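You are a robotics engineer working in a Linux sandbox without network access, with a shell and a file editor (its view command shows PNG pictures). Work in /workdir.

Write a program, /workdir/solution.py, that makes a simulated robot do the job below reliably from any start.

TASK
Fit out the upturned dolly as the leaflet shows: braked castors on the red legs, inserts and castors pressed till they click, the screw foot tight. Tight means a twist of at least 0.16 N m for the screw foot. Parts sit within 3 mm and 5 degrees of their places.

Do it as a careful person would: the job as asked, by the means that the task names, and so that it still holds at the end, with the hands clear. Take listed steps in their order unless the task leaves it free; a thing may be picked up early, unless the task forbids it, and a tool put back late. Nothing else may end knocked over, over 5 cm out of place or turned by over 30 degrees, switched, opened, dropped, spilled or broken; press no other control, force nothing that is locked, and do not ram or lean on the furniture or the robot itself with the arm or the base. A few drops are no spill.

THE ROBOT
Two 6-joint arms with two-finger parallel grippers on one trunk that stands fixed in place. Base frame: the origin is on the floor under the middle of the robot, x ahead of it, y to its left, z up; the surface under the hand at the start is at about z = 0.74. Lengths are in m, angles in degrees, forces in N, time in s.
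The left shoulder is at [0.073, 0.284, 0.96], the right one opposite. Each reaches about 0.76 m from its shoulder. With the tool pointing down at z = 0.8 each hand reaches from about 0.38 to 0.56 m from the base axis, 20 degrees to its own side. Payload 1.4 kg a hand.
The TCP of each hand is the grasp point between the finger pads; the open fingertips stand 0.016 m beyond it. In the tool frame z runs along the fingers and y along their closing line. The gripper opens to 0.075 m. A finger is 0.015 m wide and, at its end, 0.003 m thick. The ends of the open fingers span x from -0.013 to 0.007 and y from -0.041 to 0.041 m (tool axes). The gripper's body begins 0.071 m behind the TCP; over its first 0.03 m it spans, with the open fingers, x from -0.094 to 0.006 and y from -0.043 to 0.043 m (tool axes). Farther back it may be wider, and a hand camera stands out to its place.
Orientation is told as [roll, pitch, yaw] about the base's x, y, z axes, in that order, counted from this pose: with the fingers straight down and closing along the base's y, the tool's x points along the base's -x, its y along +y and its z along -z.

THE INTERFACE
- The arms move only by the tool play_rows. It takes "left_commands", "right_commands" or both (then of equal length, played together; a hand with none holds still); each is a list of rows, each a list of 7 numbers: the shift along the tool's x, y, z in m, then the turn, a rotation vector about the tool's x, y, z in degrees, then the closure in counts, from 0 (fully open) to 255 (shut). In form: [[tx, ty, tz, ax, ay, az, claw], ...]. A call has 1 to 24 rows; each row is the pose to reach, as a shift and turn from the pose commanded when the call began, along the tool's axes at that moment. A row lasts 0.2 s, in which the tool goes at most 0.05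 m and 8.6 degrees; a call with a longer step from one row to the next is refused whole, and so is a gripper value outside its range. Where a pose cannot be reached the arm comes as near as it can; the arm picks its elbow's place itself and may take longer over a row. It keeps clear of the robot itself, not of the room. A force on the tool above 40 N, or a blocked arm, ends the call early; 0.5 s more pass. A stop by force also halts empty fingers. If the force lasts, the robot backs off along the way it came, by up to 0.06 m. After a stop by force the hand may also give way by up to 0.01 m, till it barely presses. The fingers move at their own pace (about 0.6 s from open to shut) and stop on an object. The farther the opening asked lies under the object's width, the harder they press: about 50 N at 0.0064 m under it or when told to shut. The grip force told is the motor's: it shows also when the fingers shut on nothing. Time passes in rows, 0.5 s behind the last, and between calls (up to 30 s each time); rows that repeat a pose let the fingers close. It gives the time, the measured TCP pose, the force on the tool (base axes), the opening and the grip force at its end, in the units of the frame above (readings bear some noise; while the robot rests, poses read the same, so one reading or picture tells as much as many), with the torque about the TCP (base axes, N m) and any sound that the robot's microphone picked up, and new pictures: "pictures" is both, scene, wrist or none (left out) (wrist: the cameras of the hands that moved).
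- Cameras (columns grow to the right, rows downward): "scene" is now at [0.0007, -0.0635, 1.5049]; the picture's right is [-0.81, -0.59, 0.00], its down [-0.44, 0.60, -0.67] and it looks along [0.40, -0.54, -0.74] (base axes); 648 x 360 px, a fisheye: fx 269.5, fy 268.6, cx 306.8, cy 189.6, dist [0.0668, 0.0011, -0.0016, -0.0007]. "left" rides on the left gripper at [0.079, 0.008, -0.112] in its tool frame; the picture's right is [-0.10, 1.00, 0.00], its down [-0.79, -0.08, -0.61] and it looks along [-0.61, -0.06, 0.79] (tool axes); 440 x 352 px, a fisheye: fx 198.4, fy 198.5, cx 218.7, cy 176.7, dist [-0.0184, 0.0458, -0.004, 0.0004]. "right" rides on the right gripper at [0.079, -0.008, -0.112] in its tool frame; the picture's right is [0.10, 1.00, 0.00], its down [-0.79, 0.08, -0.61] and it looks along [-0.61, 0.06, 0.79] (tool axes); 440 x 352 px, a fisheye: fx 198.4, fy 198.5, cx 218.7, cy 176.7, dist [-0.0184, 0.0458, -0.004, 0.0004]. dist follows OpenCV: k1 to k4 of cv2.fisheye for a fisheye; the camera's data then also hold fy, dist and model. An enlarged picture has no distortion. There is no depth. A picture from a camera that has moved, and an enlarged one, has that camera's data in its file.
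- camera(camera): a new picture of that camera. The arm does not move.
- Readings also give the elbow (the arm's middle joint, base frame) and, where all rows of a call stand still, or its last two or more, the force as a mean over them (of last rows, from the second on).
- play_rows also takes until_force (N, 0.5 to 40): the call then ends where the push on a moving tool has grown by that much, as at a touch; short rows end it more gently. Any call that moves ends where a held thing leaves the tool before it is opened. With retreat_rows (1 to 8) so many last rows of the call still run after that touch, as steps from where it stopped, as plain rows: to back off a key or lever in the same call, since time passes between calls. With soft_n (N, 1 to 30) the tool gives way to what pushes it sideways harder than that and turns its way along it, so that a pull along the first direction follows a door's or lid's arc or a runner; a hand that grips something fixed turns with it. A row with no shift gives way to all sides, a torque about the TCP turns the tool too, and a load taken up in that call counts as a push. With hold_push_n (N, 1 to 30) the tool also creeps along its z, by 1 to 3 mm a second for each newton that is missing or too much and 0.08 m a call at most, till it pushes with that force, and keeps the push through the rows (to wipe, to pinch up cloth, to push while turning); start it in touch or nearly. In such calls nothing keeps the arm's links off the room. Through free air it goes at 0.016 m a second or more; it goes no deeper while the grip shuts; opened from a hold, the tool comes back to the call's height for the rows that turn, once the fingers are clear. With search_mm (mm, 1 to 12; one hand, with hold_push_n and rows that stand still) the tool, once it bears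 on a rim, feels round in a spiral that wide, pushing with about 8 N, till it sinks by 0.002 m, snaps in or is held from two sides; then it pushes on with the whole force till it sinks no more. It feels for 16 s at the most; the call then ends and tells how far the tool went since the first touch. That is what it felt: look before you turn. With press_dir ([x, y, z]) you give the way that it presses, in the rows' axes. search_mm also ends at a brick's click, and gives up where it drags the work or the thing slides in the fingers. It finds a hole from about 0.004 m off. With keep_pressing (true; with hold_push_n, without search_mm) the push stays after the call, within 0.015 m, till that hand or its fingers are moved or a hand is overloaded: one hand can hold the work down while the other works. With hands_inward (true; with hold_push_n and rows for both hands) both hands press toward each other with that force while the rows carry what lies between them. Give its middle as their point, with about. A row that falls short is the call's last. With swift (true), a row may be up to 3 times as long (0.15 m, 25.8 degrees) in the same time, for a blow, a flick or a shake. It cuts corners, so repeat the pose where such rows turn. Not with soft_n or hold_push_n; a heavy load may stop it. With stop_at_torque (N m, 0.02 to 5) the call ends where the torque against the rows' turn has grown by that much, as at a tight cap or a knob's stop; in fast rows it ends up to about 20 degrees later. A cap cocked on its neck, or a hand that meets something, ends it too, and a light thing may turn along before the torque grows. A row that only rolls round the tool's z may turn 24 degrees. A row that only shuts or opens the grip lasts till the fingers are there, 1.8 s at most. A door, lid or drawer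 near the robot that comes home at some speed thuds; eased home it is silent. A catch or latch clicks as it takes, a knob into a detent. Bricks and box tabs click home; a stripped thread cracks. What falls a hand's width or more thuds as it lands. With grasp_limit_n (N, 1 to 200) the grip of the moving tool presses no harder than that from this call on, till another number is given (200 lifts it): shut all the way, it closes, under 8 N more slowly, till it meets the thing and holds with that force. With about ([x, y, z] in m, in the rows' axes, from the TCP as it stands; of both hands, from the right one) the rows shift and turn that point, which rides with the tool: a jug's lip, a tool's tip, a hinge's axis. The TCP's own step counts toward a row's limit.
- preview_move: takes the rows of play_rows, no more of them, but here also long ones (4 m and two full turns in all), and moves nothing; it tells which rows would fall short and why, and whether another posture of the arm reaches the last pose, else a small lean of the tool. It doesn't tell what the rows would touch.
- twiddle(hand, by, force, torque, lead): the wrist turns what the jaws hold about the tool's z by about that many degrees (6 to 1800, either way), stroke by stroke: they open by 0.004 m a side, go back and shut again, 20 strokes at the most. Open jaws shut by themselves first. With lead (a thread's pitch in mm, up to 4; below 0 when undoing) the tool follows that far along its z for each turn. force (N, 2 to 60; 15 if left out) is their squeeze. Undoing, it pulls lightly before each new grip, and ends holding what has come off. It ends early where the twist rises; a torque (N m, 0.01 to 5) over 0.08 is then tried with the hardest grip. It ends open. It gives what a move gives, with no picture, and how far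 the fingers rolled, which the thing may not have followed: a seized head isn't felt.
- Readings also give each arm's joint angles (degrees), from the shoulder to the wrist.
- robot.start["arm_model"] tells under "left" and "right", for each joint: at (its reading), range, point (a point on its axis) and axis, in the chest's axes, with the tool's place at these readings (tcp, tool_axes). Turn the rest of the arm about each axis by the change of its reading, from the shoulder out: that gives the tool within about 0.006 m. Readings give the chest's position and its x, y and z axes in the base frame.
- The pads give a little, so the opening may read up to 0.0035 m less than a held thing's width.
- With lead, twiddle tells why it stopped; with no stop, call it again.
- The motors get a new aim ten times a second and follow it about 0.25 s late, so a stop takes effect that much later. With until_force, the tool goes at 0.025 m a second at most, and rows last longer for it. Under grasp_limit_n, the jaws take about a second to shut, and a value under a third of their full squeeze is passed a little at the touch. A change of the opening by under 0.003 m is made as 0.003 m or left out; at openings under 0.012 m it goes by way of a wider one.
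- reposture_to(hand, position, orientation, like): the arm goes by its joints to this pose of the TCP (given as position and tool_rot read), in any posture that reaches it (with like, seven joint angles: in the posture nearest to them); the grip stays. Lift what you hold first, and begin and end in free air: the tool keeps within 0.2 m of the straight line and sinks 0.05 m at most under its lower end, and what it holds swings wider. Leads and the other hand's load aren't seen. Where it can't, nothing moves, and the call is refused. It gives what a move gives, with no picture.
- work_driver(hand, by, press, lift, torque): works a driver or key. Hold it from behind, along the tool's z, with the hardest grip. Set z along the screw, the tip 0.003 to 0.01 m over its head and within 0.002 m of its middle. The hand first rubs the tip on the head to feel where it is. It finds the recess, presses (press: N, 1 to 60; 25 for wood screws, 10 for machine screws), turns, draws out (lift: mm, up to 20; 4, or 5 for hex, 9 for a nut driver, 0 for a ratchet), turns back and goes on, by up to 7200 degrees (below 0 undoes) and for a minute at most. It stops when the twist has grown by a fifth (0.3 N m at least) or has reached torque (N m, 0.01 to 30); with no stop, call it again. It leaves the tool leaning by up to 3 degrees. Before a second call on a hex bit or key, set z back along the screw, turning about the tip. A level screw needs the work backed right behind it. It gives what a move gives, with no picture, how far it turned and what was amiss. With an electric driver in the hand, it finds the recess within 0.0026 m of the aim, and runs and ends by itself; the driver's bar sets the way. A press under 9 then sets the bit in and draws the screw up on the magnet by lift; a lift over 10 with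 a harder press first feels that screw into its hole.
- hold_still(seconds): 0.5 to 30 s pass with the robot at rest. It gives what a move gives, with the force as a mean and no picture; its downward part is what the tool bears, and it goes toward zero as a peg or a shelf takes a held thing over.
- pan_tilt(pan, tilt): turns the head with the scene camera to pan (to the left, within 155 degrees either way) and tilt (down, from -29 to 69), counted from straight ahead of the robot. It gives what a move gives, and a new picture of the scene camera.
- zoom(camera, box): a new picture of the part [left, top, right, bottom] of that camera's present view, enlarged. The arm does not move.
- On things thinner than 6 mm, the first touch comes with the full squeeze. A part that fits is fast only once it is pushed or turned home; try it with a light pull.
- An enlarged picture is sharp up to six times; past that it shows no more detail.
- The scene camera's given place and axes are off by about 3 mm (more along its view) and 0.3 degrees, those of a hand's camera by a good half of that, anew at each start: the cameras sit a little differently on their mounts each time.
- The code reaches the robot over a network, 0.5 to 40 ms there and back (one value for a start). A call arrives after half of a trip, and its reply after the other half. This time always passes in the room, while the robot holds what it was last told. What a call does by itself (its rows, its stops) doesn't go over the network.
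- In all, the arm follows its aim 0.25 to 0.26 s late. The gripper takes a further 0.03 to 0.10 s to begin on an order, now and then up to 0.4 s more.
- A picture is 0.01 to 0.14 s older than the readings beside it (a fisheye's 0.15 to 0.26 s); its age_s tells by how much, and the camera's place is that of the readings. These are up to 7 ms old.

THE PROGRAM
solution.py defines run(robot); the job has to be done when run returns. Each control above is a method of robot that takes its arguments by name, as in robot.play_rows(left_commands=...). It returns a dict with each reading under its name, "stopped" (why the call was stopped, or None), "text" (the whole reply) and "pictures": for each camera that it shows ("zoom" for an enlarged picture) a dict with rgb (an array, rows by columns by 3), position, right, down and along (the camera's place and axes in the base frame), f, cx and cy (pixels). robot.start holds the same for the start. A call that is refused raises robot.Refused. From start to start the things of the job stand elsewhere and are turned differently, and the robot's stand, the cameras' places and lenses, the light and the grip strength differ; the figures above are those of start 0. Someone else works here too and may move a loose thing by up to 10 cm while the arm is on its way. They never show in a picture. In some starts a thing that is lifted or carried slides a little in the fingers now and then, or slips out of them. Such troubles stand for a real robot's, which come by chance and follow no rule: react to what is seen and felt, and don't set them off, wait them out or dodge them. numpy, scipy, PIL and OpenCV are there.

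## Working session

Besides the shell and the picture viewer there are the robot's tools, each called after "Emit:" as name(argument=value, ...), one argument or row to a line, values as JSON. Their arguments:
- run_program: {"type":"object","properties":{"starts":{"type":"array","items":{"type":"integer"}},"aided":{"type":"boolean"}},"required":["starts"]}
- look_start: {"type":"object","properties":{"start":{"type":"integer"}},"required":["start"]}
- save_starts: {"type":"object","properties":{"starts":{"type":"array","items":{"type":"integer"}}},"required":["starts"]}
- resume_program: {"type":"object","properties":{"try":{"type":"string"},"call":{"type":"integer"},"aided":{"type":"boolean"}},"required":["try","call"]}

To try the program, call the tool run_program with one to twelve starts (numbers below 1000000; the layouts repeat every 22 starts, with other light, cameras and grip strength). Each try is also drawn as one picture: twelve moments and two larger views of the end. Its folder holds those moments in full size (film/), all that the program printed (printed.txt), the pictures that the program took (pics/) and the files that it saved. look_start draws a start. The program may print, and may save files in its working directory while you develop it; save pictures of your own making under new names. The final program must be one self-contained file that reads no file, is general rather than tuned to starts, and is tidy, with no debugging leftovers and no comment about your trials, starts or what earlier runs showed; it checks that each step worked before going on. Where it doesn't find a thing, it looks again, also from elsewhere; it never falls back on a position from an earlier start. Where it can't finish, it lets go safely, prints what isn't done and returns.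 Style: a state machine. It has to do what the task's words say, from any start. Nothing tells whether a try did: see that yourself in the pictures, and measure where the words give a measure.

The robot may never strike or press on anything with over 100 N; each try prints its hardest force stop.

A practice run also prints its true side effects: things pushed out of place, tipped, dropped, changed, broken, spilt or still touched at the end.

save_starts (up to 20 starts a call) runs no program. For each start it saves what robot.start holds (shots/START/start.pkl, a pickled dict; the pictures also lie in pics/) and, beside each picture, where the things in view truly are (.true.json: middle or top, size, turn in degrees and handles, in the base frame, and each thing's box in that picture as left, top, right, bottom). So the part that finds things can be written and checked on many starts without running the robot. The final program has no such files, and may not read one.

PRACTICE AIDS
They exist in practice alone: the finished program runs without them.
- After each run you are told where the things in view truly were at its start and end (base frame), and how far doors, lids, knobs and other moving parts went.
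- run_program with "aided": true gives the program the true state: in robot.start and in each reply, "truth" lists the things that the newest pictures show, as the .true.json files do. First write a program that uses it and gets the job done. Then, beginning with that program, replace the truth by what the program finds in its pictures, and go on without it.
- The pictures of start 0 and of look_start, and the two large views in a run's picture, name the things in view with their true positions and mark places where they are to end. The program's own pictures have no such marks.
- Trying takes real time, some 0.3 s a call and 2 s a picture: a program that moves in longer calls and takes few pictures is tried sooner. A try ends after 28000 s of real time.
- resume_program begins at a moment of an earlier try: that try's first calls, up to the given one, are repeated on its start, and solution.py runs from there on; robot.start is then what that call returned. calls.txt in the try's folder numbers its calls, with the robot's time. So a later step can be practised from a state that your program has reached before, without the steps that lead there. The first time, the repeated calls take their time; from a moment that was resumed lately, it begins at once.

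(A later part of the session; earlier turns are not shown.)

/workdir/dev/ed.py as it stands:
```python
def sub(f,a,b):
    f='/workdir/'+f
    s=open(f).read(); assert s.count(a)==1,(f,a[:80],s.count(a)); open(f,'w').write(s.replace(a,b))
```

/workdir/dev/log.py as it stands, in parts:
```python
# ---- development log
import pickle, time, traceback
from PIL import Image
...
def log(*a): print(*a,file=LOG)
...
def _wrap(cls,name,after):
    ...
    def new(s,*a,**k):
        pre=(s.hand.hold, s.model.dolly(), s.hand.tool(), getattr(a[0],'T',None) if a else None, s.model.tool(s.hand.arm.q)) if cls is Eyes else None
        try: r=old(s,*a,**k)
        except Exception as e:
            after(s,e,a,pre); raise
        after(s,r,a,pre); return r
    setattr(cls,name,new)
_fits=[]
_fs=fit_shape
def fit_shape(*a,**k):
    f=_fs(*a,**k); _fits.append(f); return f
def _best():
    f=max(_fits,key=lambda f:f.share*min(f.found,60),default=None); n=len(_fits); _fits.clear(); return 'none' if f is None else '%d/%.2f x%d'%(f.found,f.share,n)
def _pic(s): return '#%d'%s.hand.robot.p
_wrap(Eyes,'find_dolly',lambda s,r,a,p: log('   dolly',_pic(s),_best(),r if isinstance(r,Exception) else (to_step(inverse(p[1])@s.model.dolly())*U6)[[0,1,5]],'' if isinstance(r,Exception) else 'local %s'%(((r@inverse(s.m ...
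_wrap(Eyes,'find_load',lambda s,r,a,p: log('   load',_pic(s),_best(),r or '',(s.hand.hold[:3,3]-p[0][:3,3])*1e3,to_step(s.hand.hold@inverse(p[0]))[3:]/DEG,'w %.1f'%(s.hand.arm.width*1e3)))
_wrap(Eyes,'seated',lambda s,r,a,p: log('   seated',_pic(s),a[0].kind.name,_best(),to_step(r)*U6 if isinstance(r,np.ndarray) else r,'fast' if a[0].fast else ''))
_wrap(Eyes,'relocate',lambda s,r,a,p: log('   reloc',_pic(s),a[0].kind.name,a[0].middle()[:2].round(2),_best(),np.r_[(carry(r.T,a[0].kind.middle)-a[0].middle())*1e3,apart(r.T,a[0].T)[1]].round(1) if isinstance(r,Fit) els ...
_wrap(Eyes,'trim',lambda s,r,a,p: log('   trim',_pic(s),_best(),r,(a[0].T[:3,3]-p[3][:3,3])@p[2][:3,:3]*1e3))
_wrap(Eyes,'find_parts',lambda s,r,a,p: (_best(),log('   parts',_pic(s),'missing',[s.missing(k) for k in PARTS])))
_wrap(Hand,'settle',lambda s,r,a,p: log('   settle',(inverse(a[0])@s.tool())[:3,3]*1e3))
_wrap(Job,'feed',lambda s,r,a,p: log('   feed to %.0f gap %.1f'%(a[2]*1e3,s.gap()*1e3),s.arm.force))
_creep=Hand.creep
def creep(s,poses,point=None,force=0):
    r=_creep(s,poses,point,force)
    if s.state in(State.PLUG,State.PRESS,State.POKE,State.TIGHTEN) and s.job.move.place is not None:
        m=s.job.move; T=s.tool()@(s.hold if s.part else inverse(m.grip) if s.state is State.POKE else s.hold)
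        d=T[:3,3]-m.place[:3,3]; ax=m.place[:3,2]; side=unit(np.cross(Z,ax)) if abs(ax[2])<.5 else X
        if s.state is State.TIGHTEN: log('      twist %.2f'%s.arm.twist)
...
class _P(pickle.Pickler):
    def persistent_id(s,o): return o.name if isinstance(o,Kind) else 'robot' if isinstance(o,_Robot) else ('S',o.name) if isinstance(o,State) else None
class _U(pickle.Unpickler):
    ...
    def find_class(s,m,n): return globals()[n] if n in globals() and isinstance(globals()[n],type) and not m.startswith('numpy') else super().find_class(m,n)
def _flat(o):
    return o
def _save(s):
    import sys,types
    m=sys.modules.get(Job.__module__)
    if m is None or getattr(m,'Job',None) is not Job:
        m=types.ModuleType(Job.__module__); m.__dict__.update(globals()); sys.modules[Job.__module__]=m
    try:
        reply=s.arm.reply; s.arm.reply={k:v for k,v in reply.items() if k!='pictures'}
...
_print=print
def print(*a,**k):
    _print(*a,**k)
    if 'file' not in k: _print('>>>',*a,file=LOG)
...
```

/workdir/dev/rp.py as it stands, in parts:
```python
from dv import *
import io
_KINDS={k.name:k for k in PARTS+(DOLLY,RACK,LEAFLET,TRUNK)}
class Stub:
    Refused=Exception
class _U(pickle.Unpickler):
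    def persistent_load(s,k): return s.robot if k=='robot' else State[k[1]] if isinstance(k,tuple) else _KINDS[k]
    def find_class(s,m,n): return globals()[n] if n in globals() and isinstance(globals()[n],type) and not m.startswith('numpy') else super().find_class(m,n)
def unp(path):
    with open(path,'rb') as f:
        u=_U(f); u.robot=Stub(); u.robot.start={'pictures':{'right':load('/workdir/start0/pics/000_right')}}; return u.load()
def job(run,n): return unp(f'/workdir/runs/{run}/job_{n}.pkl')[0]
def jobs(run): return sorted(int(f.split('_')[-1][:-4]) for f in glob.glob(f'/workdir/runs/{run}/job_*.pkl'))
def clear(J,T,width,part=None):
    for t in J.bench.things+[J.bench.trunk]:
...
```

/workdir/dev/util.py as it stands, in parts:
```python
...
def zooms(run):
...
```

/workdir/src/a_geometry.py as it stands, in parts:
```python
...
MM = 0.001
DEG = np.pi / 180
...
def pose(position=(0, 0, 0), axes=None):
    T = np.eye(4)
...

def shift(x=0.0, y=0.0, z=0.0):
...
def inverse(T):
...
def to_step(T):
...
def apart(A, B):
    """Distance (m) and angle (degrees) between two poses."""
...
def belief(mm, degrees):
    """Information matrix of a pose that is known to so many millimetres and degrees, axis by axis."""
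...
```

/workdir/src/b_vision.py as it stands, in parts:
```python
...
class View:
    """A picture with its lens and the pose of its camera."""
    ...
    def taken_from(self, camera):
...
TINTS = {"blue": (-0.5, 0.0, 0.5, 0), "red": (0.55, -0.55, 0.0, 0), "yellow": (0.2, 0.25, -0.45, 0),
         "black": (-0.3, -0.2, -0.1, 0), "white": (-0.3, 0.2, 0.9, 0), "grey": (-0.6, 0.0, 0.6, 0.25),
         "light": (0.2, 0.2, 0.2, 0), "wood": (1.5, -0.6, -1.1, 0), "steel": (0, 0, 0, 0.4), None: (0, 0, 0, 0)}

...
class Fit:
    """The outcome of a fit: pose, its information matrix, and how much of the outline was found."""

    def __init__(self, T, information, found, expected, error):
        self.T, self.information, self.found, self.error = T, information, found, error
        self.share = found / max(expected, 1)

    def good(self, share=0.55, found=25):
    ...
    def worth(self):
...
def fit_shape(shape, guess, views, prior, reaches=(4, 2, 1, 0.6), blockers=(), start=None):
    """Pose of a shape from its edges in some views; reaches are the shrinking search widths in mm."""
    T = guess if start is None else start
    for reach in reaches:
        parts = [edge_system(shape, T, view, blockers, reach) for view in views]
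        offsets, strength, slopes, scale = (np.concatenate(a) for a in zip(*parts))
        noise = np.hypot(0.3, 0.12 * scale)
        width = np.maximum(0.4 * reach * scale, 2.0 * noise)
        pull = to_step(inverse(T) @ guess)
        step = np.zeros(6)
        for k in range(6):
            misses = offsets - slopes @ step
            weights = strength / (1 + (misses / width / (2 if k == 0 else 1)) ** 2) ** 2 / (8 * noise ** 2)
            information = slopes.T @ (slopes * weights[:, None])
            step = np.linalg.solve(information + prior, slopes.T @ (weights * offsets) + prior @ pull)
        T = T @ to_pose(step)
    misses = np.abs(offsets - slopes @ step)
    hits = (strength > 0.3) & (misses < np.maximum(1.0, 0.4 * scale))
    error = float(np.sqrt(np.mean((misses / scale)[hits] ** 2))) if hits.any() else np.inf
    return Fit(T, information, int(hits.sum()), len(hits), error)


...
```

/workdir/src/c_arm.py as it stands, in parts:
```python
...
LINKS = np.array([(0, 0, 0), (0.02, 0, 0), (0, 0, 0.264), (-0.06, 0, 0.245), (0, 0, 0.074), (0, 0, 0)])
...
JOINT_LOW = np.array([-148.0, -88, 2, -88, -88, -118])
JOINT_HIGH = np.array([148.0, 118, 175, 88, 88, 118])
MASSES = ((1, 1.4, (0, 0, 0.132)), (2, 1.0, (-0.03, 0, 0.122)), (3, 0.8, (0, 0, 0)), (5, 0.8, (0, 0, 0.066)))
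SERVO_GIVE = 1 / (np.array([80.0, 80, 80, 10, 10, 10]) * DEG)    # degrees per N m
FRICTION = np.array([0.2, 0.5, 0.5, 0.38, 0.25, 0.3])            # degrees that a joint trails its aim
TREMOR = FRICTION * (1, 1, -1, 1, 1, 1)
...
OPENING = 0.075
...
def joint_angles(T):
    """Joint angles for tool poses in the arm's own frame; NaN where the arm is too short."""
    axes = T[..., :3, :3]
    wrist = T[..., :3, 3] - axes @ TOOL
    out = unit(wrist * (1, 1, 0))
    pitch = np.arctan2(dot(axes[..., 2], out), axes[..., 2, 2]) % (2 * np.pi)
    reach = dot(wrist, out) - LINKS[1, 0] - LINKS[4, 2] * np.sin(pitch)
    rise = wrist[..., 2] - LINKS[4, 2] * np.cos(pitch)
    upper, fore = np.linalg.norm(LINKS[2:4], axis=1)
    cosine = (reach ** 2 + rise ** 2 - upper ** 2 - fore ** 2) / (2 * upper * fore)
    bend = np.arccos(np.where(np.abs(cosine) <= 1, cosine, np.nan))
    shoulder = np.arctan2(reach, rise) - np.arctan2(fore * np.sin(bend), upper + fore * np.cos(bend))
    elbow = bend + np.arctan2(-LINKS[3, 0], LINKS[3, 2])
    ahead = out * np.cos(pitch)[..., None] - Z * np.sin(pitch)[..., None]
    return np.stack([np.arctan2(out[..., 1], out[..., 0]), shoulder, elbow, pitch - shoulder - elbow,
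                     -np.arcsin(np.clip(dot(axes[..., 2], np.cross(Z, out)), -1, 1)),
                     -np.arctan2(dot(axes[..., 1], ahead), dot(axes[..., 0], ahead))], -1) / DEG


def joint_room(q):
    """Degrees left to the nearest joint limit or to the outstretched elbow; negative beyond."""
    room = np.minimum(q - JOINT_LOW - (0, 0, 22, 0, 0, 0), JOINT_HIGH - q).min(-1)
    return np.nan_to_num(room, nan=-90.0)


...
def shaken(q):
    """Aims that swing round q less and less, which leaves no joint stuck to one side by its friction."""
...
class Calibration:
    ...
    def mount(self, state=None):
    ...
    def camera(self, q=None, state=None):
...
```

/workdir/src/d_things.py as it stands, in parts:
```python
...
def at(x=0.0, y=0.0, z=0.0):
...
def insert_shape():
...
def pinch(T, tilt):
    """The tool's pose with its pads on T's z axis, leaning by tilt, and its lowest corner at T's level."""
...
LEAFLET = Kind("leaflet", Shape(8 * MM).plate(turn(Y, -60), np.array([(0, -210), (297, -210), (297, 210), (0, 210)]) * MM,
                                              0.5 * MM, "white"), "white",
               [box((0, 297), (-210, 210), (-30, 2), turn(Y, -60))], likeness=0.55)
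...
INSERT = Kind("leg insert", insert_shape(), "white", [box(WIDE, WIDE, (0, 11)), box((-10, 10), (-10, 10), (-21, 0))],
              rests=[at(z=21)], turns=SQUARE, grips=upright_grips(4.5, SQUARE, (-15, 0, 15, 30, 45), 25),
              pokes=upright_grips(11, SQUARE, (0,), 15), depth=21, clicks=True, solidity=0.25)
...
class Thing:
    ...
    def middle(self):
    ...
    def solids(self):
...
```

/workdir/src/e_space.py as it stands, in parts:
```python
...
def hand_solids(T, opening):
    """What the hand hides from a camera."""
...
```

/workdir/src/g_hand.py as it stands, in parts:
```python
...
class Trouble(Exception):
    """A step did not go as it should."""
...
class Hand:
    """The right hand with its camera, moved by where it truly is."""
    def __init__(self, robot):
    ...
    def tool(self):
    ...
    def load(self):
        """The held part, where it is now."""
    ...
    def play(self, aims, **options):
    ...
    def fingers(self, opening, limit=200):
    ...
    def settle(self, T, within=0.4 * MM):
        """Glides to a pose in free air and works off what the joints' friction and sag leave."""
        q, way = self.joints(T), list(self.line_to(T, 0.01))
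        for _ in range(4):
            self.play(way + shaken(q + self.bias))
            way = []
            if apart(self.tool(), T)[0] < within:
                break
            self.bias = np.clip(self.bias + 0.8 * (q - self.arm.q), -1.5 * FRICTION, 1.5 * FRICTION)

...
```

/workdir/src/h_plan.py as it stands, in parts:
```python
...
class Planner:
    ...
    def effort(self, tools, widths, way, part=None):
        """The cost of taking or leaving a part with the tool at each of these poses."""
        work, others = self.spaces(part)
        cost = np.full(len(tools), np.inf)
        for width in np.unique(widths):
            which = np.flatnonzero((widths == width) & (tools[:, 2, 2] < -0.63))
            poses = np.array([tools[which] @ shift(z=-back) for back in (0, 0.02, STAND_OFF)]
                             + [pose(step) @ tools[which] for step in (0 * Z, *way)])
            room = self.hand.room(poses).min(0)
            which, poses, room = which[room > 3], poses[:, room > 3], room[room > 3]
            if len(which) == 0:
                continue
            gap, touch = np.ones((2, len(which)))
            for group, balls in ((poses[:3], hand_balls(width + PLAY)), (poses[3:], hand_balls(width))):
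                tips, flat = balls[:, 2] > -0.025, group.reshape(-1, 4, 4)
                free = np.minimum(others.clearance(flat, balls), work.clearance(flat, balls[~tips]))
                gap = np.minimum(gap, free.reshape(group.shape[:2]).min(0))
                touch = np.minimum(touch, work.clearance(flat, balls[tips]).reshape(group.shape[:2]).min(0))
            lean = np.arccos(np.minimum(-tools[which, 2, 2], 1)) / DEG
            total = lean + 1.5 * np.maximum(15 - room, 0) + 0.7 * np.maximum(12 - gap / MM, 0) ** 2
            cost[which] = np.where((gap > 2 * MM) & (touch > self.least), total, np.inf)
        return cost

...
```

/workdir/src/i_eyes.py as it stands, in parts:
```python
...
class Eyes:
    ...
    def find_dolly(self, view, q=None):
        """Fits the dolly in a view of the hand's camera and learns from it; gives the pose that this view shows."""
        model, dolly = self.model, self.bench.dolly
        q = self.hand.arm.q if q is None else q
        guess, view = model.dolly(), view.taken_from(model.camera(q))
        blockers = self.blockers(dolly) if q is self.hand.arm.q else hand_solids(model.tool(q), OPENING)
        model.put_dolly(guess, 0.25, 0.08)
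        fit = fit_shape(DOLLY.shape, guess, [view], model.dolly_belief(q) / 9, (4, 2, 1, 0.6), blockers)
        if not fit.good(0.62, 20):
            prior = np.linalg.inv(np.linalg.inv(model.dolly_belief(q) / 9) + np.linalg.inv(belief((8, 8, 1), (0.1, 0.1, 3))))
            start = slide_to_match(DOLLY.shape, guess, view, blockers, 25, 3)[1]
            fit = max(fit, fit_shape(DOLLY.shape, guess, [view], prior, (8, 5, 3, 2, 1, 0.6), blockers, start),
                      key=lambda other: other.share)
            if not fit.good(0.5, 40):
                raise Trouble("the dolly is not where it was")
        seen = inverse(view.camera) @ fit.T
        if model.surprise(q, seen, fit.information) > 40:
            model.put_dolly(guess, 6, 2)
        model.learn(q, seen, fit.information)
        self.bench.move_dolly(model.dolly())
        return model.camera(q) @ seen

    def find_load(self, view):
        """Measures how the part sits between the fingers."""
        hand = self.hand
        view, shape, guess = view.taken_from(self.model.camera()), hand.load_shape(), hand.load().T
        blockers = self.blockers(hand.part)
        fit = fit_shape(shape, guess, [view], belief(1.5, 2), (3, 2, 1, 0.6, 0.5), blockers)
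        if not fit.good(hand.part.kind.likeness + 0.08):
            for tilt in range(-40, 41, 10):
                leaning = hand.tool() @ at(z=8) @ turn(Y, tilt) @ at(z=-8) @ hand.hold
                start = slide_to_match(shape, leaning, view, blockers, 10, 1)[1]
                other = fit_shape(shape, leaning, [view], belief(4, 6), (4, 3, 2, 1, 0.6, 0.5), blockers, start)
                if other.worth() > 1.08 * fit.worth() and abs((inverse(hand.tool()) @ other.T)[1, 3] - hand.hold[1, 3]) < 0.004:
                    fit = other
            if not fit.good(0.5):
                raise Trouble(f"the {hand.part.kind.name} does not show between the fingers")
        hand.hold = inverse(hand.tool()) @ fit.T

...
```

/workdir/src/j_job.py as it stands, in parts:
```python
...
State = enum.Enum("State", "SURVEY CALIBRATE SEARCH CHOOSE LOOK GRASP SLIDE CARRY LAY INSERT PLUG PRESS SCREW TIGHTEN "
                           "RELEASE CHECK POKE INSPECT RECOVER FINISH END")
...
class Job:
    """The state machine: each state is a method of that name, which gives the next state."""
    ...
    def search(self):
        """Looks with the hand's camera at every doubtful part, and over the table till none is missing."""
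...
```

View /tmp/a.png

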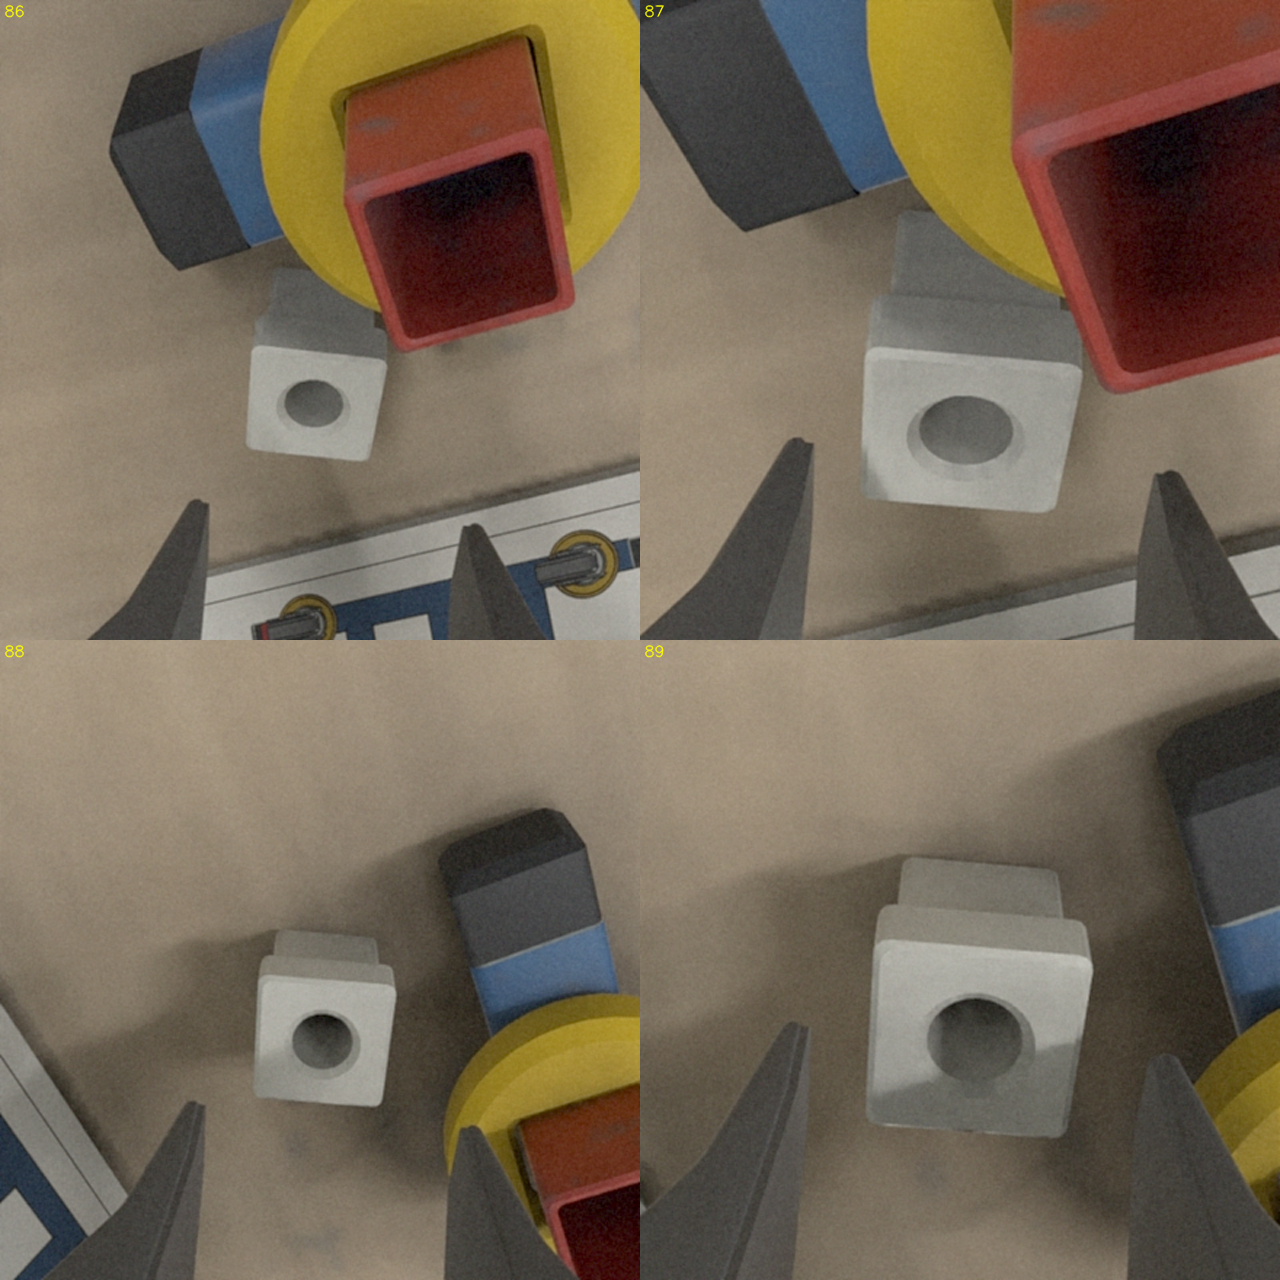

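```bash
cd /workdir/dev; cat > r3.py <<'E'
from rp import *
import re
cases=[]
for run in ('033_start1','033_start2','033_start3','033_start4'):
    Zs=zooms(run); J=job(run,jobs(run)[-1]); lean=None; cnt=0
    for l in open(f'/workdir/runs/{run}/log.txt'):
        if l.startswith('LOOK'): lean=int(l.split()[-1]) if 'insert' in l else None; cnt=0
        m=re.match(r'   load #(\d+)',l)
        if m and lean is not None and cnt<3:
            cnt+=1; cases.append((run[-1]+'#'+m.group(1),View(load(Zs[int(m.group(1))]),J.hand.model.mount()),lean))
for key in [(-0.3,0.2,0.9,0),(-0.6,0.2,0.6,0.5),(-1.2,0.2,1.2,0.3),(-1.5,0.4,1.3,0.25),(-2,1,1.2,0.3)]:
    TINTS['white']=key; S=insert_shape(); out=[]
    for name,v,lean in cases:
        best=None
        for t in (15*round(lean/15),-15*round(lean/15)):
            g=inverse(pinch(at(z=4.5),t)); f=fit_shape(S,g,[v],belief(1.5,2),(3,2,1,.6,.5),hand_solids(I,.0235))
            if best is None or f.share>best[0].share: best=(f,g)
        f,g=best; out.append(np.r_[f.share*100,(f.T[:3,3]-g[:3,3])*1e3,to_step(f.T@inverse(g))[3:]/DEG])
    out=np.array(out); print(key); print(out[:,0].astype(int)); print('  mean',out[:,1:].mean(0).round(2),'sd',out[:,1:].std(0).round(2))
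print([c[0] for c in cases])
E
python r3.py
```

```text
(-0.3, 0.2, 0.9, 0)
[80 60 84 22 39 32 69 71 70 85 84 52 88 85 84 80]
  mean [ 0.12  0.15 -0.34  0.16  0.32 -0.08] sd [0.99 0.18 1.   0.56 0.43 0.33]
(-0.6, 0.2, 0.6, 0.5)
[ 90 100  99  82  95  84  90  79  83 100 100  98  88  95 100  94]
  mean [-0.07  0.17 -0.22  0.28  0.43  0.09] sd [1.22 0.15 1.22 0.66 0.27 0.2 ]
(-1.2, 0.2, 1.2, 0.3)
[ 78  70 100  76  94  86  92  67  72  99 100  97  88  76 100  94]
  mean [-0.02  0.17 -0.29  0.23  0.44  0.  ] sd [1.09 0.16 1.25 0.61 0.36 0.25]
(-1.5, 0.4, 1.3, 0.25)
[ 77  60 100  76  97  86  92  66  68  99  99  98  88  74 100  94]
  mean [-0.02  0.17 -0.29  0.25  0.44  0.01] sd [1.09 0.17 1.24 0.64 0.41 0.26]
(-2, 1, 1.2, 0.3)
[ 78  52 100  77  96  89  92  66  71 100 100  98  88  75 100  94]
  mean [-0.01  0.17 -0.25  0.23  0.38  0.01] sd [1.09 0.16 1.21 0.65 0.61 0.25]
['1#82', '1#86', '1#90', '1#94', '1#95', '1#96', '2#39', '2#86', '2#90', '2#94', '2#98', '3#30', '4#80', '4#84', '4#90', '4#94']
```

```bash
cd /workdir/dev; ls -t *.py | head -14; cat q2.py | head -40; cat p1.py | head -60; ls ../shots
```

```text
r3.py
r2.py
rp.py
log.py
r1.py
q6.py
q5.py
q4.py
q3.py
t21.py
t20.py
show.py
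util.py
ed.py
from lay import *
import sys
r='../runs/028_start1/pics/'
L=layout(1)
fix=[t for t in L if t.kind in(DOLLY,RACK)]
for n in sys.argv[1:]:
    v=View(load(r+n)); B=[s for t in fix for s in t.solids()]
    tone=table_tone(v,B)
    for k in (BUFFER,RING,INSERT):
        for t in search(k,v,B,6):
            d=min(np.linalg.norm(t.middle()-u.middle()) for u in L if u.kind is k)
            f=fit_shape(k.shape,t.T,[v],belief(3,3),(2,1,.8),B)
            print(n,k.name,t.middle().round(3),'err %.0f'%(d*1e3),'share %.2f %d'%(f.share,f.found),'filled %.2f'%filled(k,f.T,v,B,tone))
from lay import *
import os
class Rb: start=pickle.load(open('/workdir/shots/1/start.pkl','rb'))
H=Hand(Rb)
def bench_of(st):
    L=layout(st); f=f'/tmp/leaf{st}.pkl'
    if not os.path.exists(f):
        p=pickle.load(open(f'/workdir/runs/016_start{st}/s.pkl','rb'))['scene'][0] if st<12 else pickle.load(open(f'/workdir/shots/{st}/start.pkl','rb'))['pictures']['scene']
        F=search(LEAFLET,View(p),L[0].solids(),1); pickle.dump(F[0].T if F else None,open(f,'wb'))
    T=pickle.load(open(f,'rb')); B=Bench(H.arm.chest); B.things=L+([Thing(LEAFLET,T)] if T is not None else []); B.dolly=L[0]
    return B
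def lean(T): return round(np.arccos(min(1,-T[2,2]))/DEG)
if __name__=='__main__':
  for st in map(int,sys.argv[1:]):
    B=bench_of(st); home=B.dolly.T; out=[]; t0=time.time(); tm=0
    for step in B.steps:
        for n in range(14):
            seats=[s for s in step if s.part is None]
            if not seats: break
            t1=time.time(); m=next_move(H,B,seats,home); tm=max(tm,time.time()-t1)
            if m is None: out.append('FAIL '+seats[0].kind.name+str([s.where for s in seats])); break
            tag=m.part.kind.name.split()[-1][0]+'%d/%d'%(m.cost,lean(m.part.T@m.grip))
            if m.part is B.dolly: out.append('SLIDE%d'%((inverse(home)@m.place)[0,3]*1e3)); B.move_dolly(m.place)
            elif m.seat: m.part.T=B.dolly.T@m.seat.T; m.part.seat=m.seat; m.seat.part=m.part; out.append(tag)
            else: m.part.T=m.place; out.append('('+tag+')')
        out.append('|')
    print(st,len(B.of(LEAFLET)),'%.0fs max %.1f'%(time.time()-t0,tm),' '.join(out),flush=True)
0
1
10
11
12
13
14
15
16
17
18
19
2
3
4
5
6
7
8
9
```

```bash
cd /workdir/dev; python - <<'E'
from ed import sub
sub('src/b_vision.py','''"black": (-0.3, -0.2, -0.1, 0), "white": (-0.3, 0.2, 0.9, 0), "grey": (-0.6, 0.0, 0.6, 0.25),
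         "light": (0.2, 0.2, 0.2, 0), "wood": (1.5, -0.6, -1.1, 0), "steel": (0, 0, 0, 0.4), None: (0, 0, 0, 0)}''','''"black": (-0.3, -0.2, -0.1, 0), "white": (-0.6, 0.2, 0.6, 0.5), "grey": (-0.6, 0.0, 0.6, 0.25),
         "light": (0.2, 0.2, 0.2, 0), "wood": (1.5, -0.6, -1.1, 0), "paper": (-0.3, 0.2, 0.9, 0),
         "steel": (0, 0, 0, 0.4), None: (0, 0, 0, 0)}''')
sub('src/d_things.py','0.5 * MM, "white"), "white",','0.5 * MM, "paper"), "white",')
E
cat >> rp.py <<'E'
def view_of(run,n,J):
    p=load(zooms(run)[n]); v=View(p)
    if v.camera[2,3]>1.35: return v,[]
    st=load(f'/workdir/runs/{run}/pics/000_right') if glob.glob(f'/workdir/runs/{run}/pics/000_right*') else None
    mount=shift(.079,-.008,-.112)@pose(axes=J.arm.mount[:3,:3])
    q=joint_angles(inverse(J.arm.base)@v.camera@inverse(mount))
    return v.taken_from(J.hand.model.camera(q)),hand_solids(J.hand.model.tool(q),OPENING)
E
cat > r4.py <<'E'
from rp import *
from lay import layout
for st in (1,2,3,4):
    run=f'033_start{st}'; J=job(run,jobs(run)[0]); L=[t for t in J.bench.things]
    fix=[t for t in L if t.kind is not INSERT]
    for n in (1,2,3,9,10,11,12,13):
        v,B=view_of(run,n,J); B=B+[s for t in fix for s in t.solids()]
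        F=search(INSERT,v,B,6)
        print(st,n,[round(min(np.linalg.norm(t.middle()-u.middle()) for u in L if u.kind is INSERT)*1e3) for t in F],end='; ')
    print()
E
time python r4.py
```

```text
1 1 [2, 2]; 1 2 []; 1 3 [3, 3]; 1 9 []; 1 10 []; 1 11 [4, 1, 1]; 1 12 [1, 1]; 1 13 []; 
2 1 [1, 2, 1]; 2 2 []; 2 3 [2, 1, 3, 2]; 2 9 []; 2 10 []; 2 11 []; 2 12 [1, 1, 1, 2]; 2 13 [1]; 
3 1 [2, 129, 2]; 3 2 []; 3 3 [2, 129, 2]; 3 9 []; 3 10 [1]; 3 11 [1, 1, 1]; 3 12 []; 3 13 []; 
4 1 [1, 2, 1]; 4 2 []; 4 3 [2, 2, 1]; 4 9 []; 4 10 []; 4 11 [0, 1, 0]; 4 12 [1]; 4 13 [0, 0]; 
real	0m36.819s
user	0m39.368s
sys	0m0.341s
```

```bash
cd /workdir/dev; python - <<'E'
from ed import sub
sub('src/c_arm.py','''    """Degrees left to the nearest joint limit or to the outstretched elbow; negative beyond."""
    room = np.minimum(q - JOINT_LOW - (0, 0, 22, 0, 0, 0), JOINT_HIGH - q).min(-1)
    return np.nan_to_num(room, nan=-90.0)''','''    """Degrees left to the nearest joint limit, negative beyond; 2.5 mm of spare reach count as a degree."""
    spare = 129 * (1 - np.cos((q[..., 2] - STRAIGHT) * DEG))
    room = np.minimum(np.minimum(q - JOINT_LOW, JOINT_HIGH - q).min(-1), (spare - 0.5) / 2.5)
    return np.nan_to_num(room, nan=-90.0)''')
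sub('src/c_arm.py','elbow = bend + np.arctan2(-LINKS[3, 0], LINKS[3, 2])','elbow = bend + STRAIGHT * DEG')
sub('src/c_arm.py','MASSES = (','STRAIGHT = np.arctan2(-LINKS[3, 0], LINKS[3, 2]) / DEG           # the elbow\'s reading with the arm outstretched\nMASSES = (')
sub('src/h_plan.py','lean + 1.5 * np.maximum(15 - room, 0)','lean + 2.0 * np.maximum(12 - room, 0)')
sub('src/b_vision.py','''        self.T, self.information, self.found, self.error = T, information, found, error
''','''        self.T, self.information, self.found, self.expected = T, information, found, expected
''')
sub('src/b_vision.py','def __init__(self, T, information, found, expected, error):','def __init__(self, T, information, found, expected):')
sub('src/b_vision.py','''    error = float(np.sqrt(np.mean((misses / scale)[hits] ** 2))) if hits.any() else np.inf
    return Fit(T, information, int(hits.sum()), len(hits), error)''','''    return Fit(T, information, int(hits.sum()), len(hits))''')
sub('src/i_eyes.py','''        if not fit.good(0.62, 20):
            prior''','''        if fit.expected < 30:
            return guess
        if not fit.good(0.62, 20):
            prior''')
sub('src/i_eyes.py','''            if not fit.good(0.5, 40):
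                raise''','''            if not fit.good(0.5, 25):
                raise''')
sub('src/i_eyes.py','''        """Measures how the part sits between the fingers."""''','''        """Measures how the part sits between the fingers; where the picture is unclear, the last measure stays."""''')
sub('src/i_eyes.py','''                if other.worth() > 1.08 * fit.worth() and abs((inverse(hand.tool()) @ other.T)[1, 3] - hand.hold[1, 3]) < 0.004:
                    fit = other
            if not fit.good(0.5):
                raise Trouble(f"the {hand.part.kind.name} does not show between the fingers")
        hand.hold = inverse(hand.tool()) @ fit.T''','''                between = abs((inverse(hand.tool()) @ other.T)[1, 3] - hand.hold[1, 3]) < 0.004
                if between and other.good(hand.part.kind.likeness) and other.worth() > 1.08 * fit.worth():
                    fit = other
        if fit.good(0.5):
            hand.hold = inverse(hand.tool()) @ fit.T''')
sub('src/g_hand.py','''        for _ in range(4):
            self.play(way + shaken(q + self.bias))
            way = []
            if apart(self.tool(), T)[0] < within:
                break
            self.bias = np.clip(self.bias + 0.8 * (q - self.arm.q), -1.5 * FRICTION, 1.5 * FRICTION)''','''        for attempt in range(7):
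            self.play(way + shaken(q + self.bias))
            way = []
            if apart(self.tool(), T)[0] < within + 0.15 * MM * attempt:
                break
            self.bias = np.clip(self.bias + 0.6 * (q - self.arm.q), -2 * FRICTION, 2 * FRICTION)''')
sub('dev/log.py','''        try: r=old(s,*a,**k)''','''        if cls is Eyes and name!='find_parts': _snap(s,name,a)
        try: r=old(s,*a,**k)''')
sub('dev/log.py','''_fits=[]
''','''_fits=[]
SET=open('settle.txt','w',buffering=1)
_shaken=shaken
_play=Hand.play
def _hplay(s,aims,**k):
    r=_play(s,aims,**k)
    if len(aims)>=6 and np.allclose(aims[-2]-aims[-1],.6*TREMOR): _print(s.robot.n,*np.r_[aims[-1]-s.bias,s.bias,s.arm.q-aims[-1],s.arm.force].round(2),file=SET)
    return r
Hand.play=_hplay
_zoom=Hand.zoom
def _hzoom(s,*a):
    v=_zoom(s,*a); v.n=s.robot.p; return v
Hand.zoom=_hzoom
os.makedirs('snap',exist_ok=True)
def _snap(s,name,a):
    if any(isinstance(x,View) and not hasattr(x,'n') for x in a): return
    _module(); j=s.hand.job; j.arm.reply={k:v for k,v in j.arm.reply.items() if k!='pictures'}
    try:
        with open('snap/%d_%s.pkl'%(s.hand.robot.p,name),'wb') as f: _P(f).dump((j,a))
    except Exception as e: log('snap failed',repr(e))
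''')
sub('dev/log.py','import pickle, time, traceback','import os, pickle, time, traceback')
sub('dev/log.py',"else ('S',o.name) if isinstance(o,State) else None","else ('S',o.name) if isinstance(o,State) else ('V',o.n,o.camera.tolist()) if isinstance(o,View) else None")
sub('dev/log.py','''def _flat(o):
    return o
def _save(s):
    import sys,types
    m=sys.modules.get(Job.__module__)
    if m is None or getattr(m,'Job',None) is not Job:
        m=types.ModuleType(Job.__module__); m.__dict__.update(globals()); sys.modules[Job.__module__]=m
''','''def _module():
    import sys,types
    m=sys.modules.get(Job.__module__)
    if m is None or getattr(m,'Job',None) is not Job:
        m=types.ModuleType(Job.__module__); m.__dict__.update(globals()); sys.modules[Job.__module__]=m
def _save(s):
    _module()
''')
sub('dev/rp.py',"else State[k[1]] if isinstance(k,tuple) else _KINDS[k]","else _KINDS[k] if isinstance(k,str) else State[k[1]] if k[0]=='S' else View(load(zooms(s.run)[k[1]]),np.array(k[2]))")
sub('dev/rp.py',"u=_U(f); u.robot","u=_U(f); u.run=path.split('/runs/')[1].split('/')[0]; u.robot")
E
cat >> rp.py <<'E'
def snap(run,n,name): return unp(f'/workdir/runs/{run}/snap/{n}_{name}.pkl')
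E
grep -n "error" ../src/*.py | head; ./build.sh log.py; python p1.py 1 3 5 7 9 11 2>&1 | cut -c1-220
```

```text
../src/c_arm.py:130:    The state holds the joints' zero errors and their sag under load, the errors of the arm's base and of the
../src/j_job.py:79:        """Learns the errors of the arm and of its camera from views of the dolly and of the open fingers."""
2254 solution.py
1 1 17s max 4.6 b37/10 (b104/0) b47/10 | SLIDE25 b150/40 (b186/47) b40/20 | f0/0 | r0/0 r0/0 r1/0 r59/30 | i0/0 i0/0 i33/15 i59/30 | c0/0 c12/0 | c0/0 c37/15 |
3 1 31s max 6.9 (b53/0) b13/0 b145/40 | (i40/0) SLIDE40 b91/30 (b104/15) b34/10 | f0/0 | r0/0 r0/0 r0/0 r76/30 | i0/0 i0/0 i0/0 i60/30 | c0/0 c0/0 | c0/0 c29/15 |
5 1 22s max 5.0 b39/20 (i41/0) (b53/0) b13/0 | SLIDE33 b94/30 (b149/15) b79/30 | f0/0 | r0/0 r0/0 r0/0 r59/30 | i0/0 i0/0 i0/0 i55/15 | c0/0 c0/0 | c0/0 c30/15 |
7 1 21s max 4.5 b25/10 (i40/0) (b40/0) b0/0 | (b126/15) b39/20 (b146/30) b46/20 | f0/0 | r0/0 r0/0 r6/0 r59/30 | i0/0 i0/0 i0/0 i92/45 | c0/0 c29/15 | c0/0 c59/30 |
9 1 35s max 12.0 (b40/0) b0/0 (i70/15) b36/10 | SLIDE40 (b80/0) b40/20 (b160/30) b46/20 | f0/0 | r0/0 r0/0 r80/40 r124/40 | i0/0 i0/0 i0/0 i15/0 | c0/0 c0/0 | c0/0 c29/15 |
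11 1 33s max 12.5 b32/10 (b77/0) b37/10 | SLIDE33 (b172/0) b130/40 (b251/30) b138/40 | f0/0 | r0/0 r0/0 r0/0 r59/30 | i0/0 i0/0 i0/0 i53/15 | c0/0 c0/0 | c0/0 c29/15 |
```

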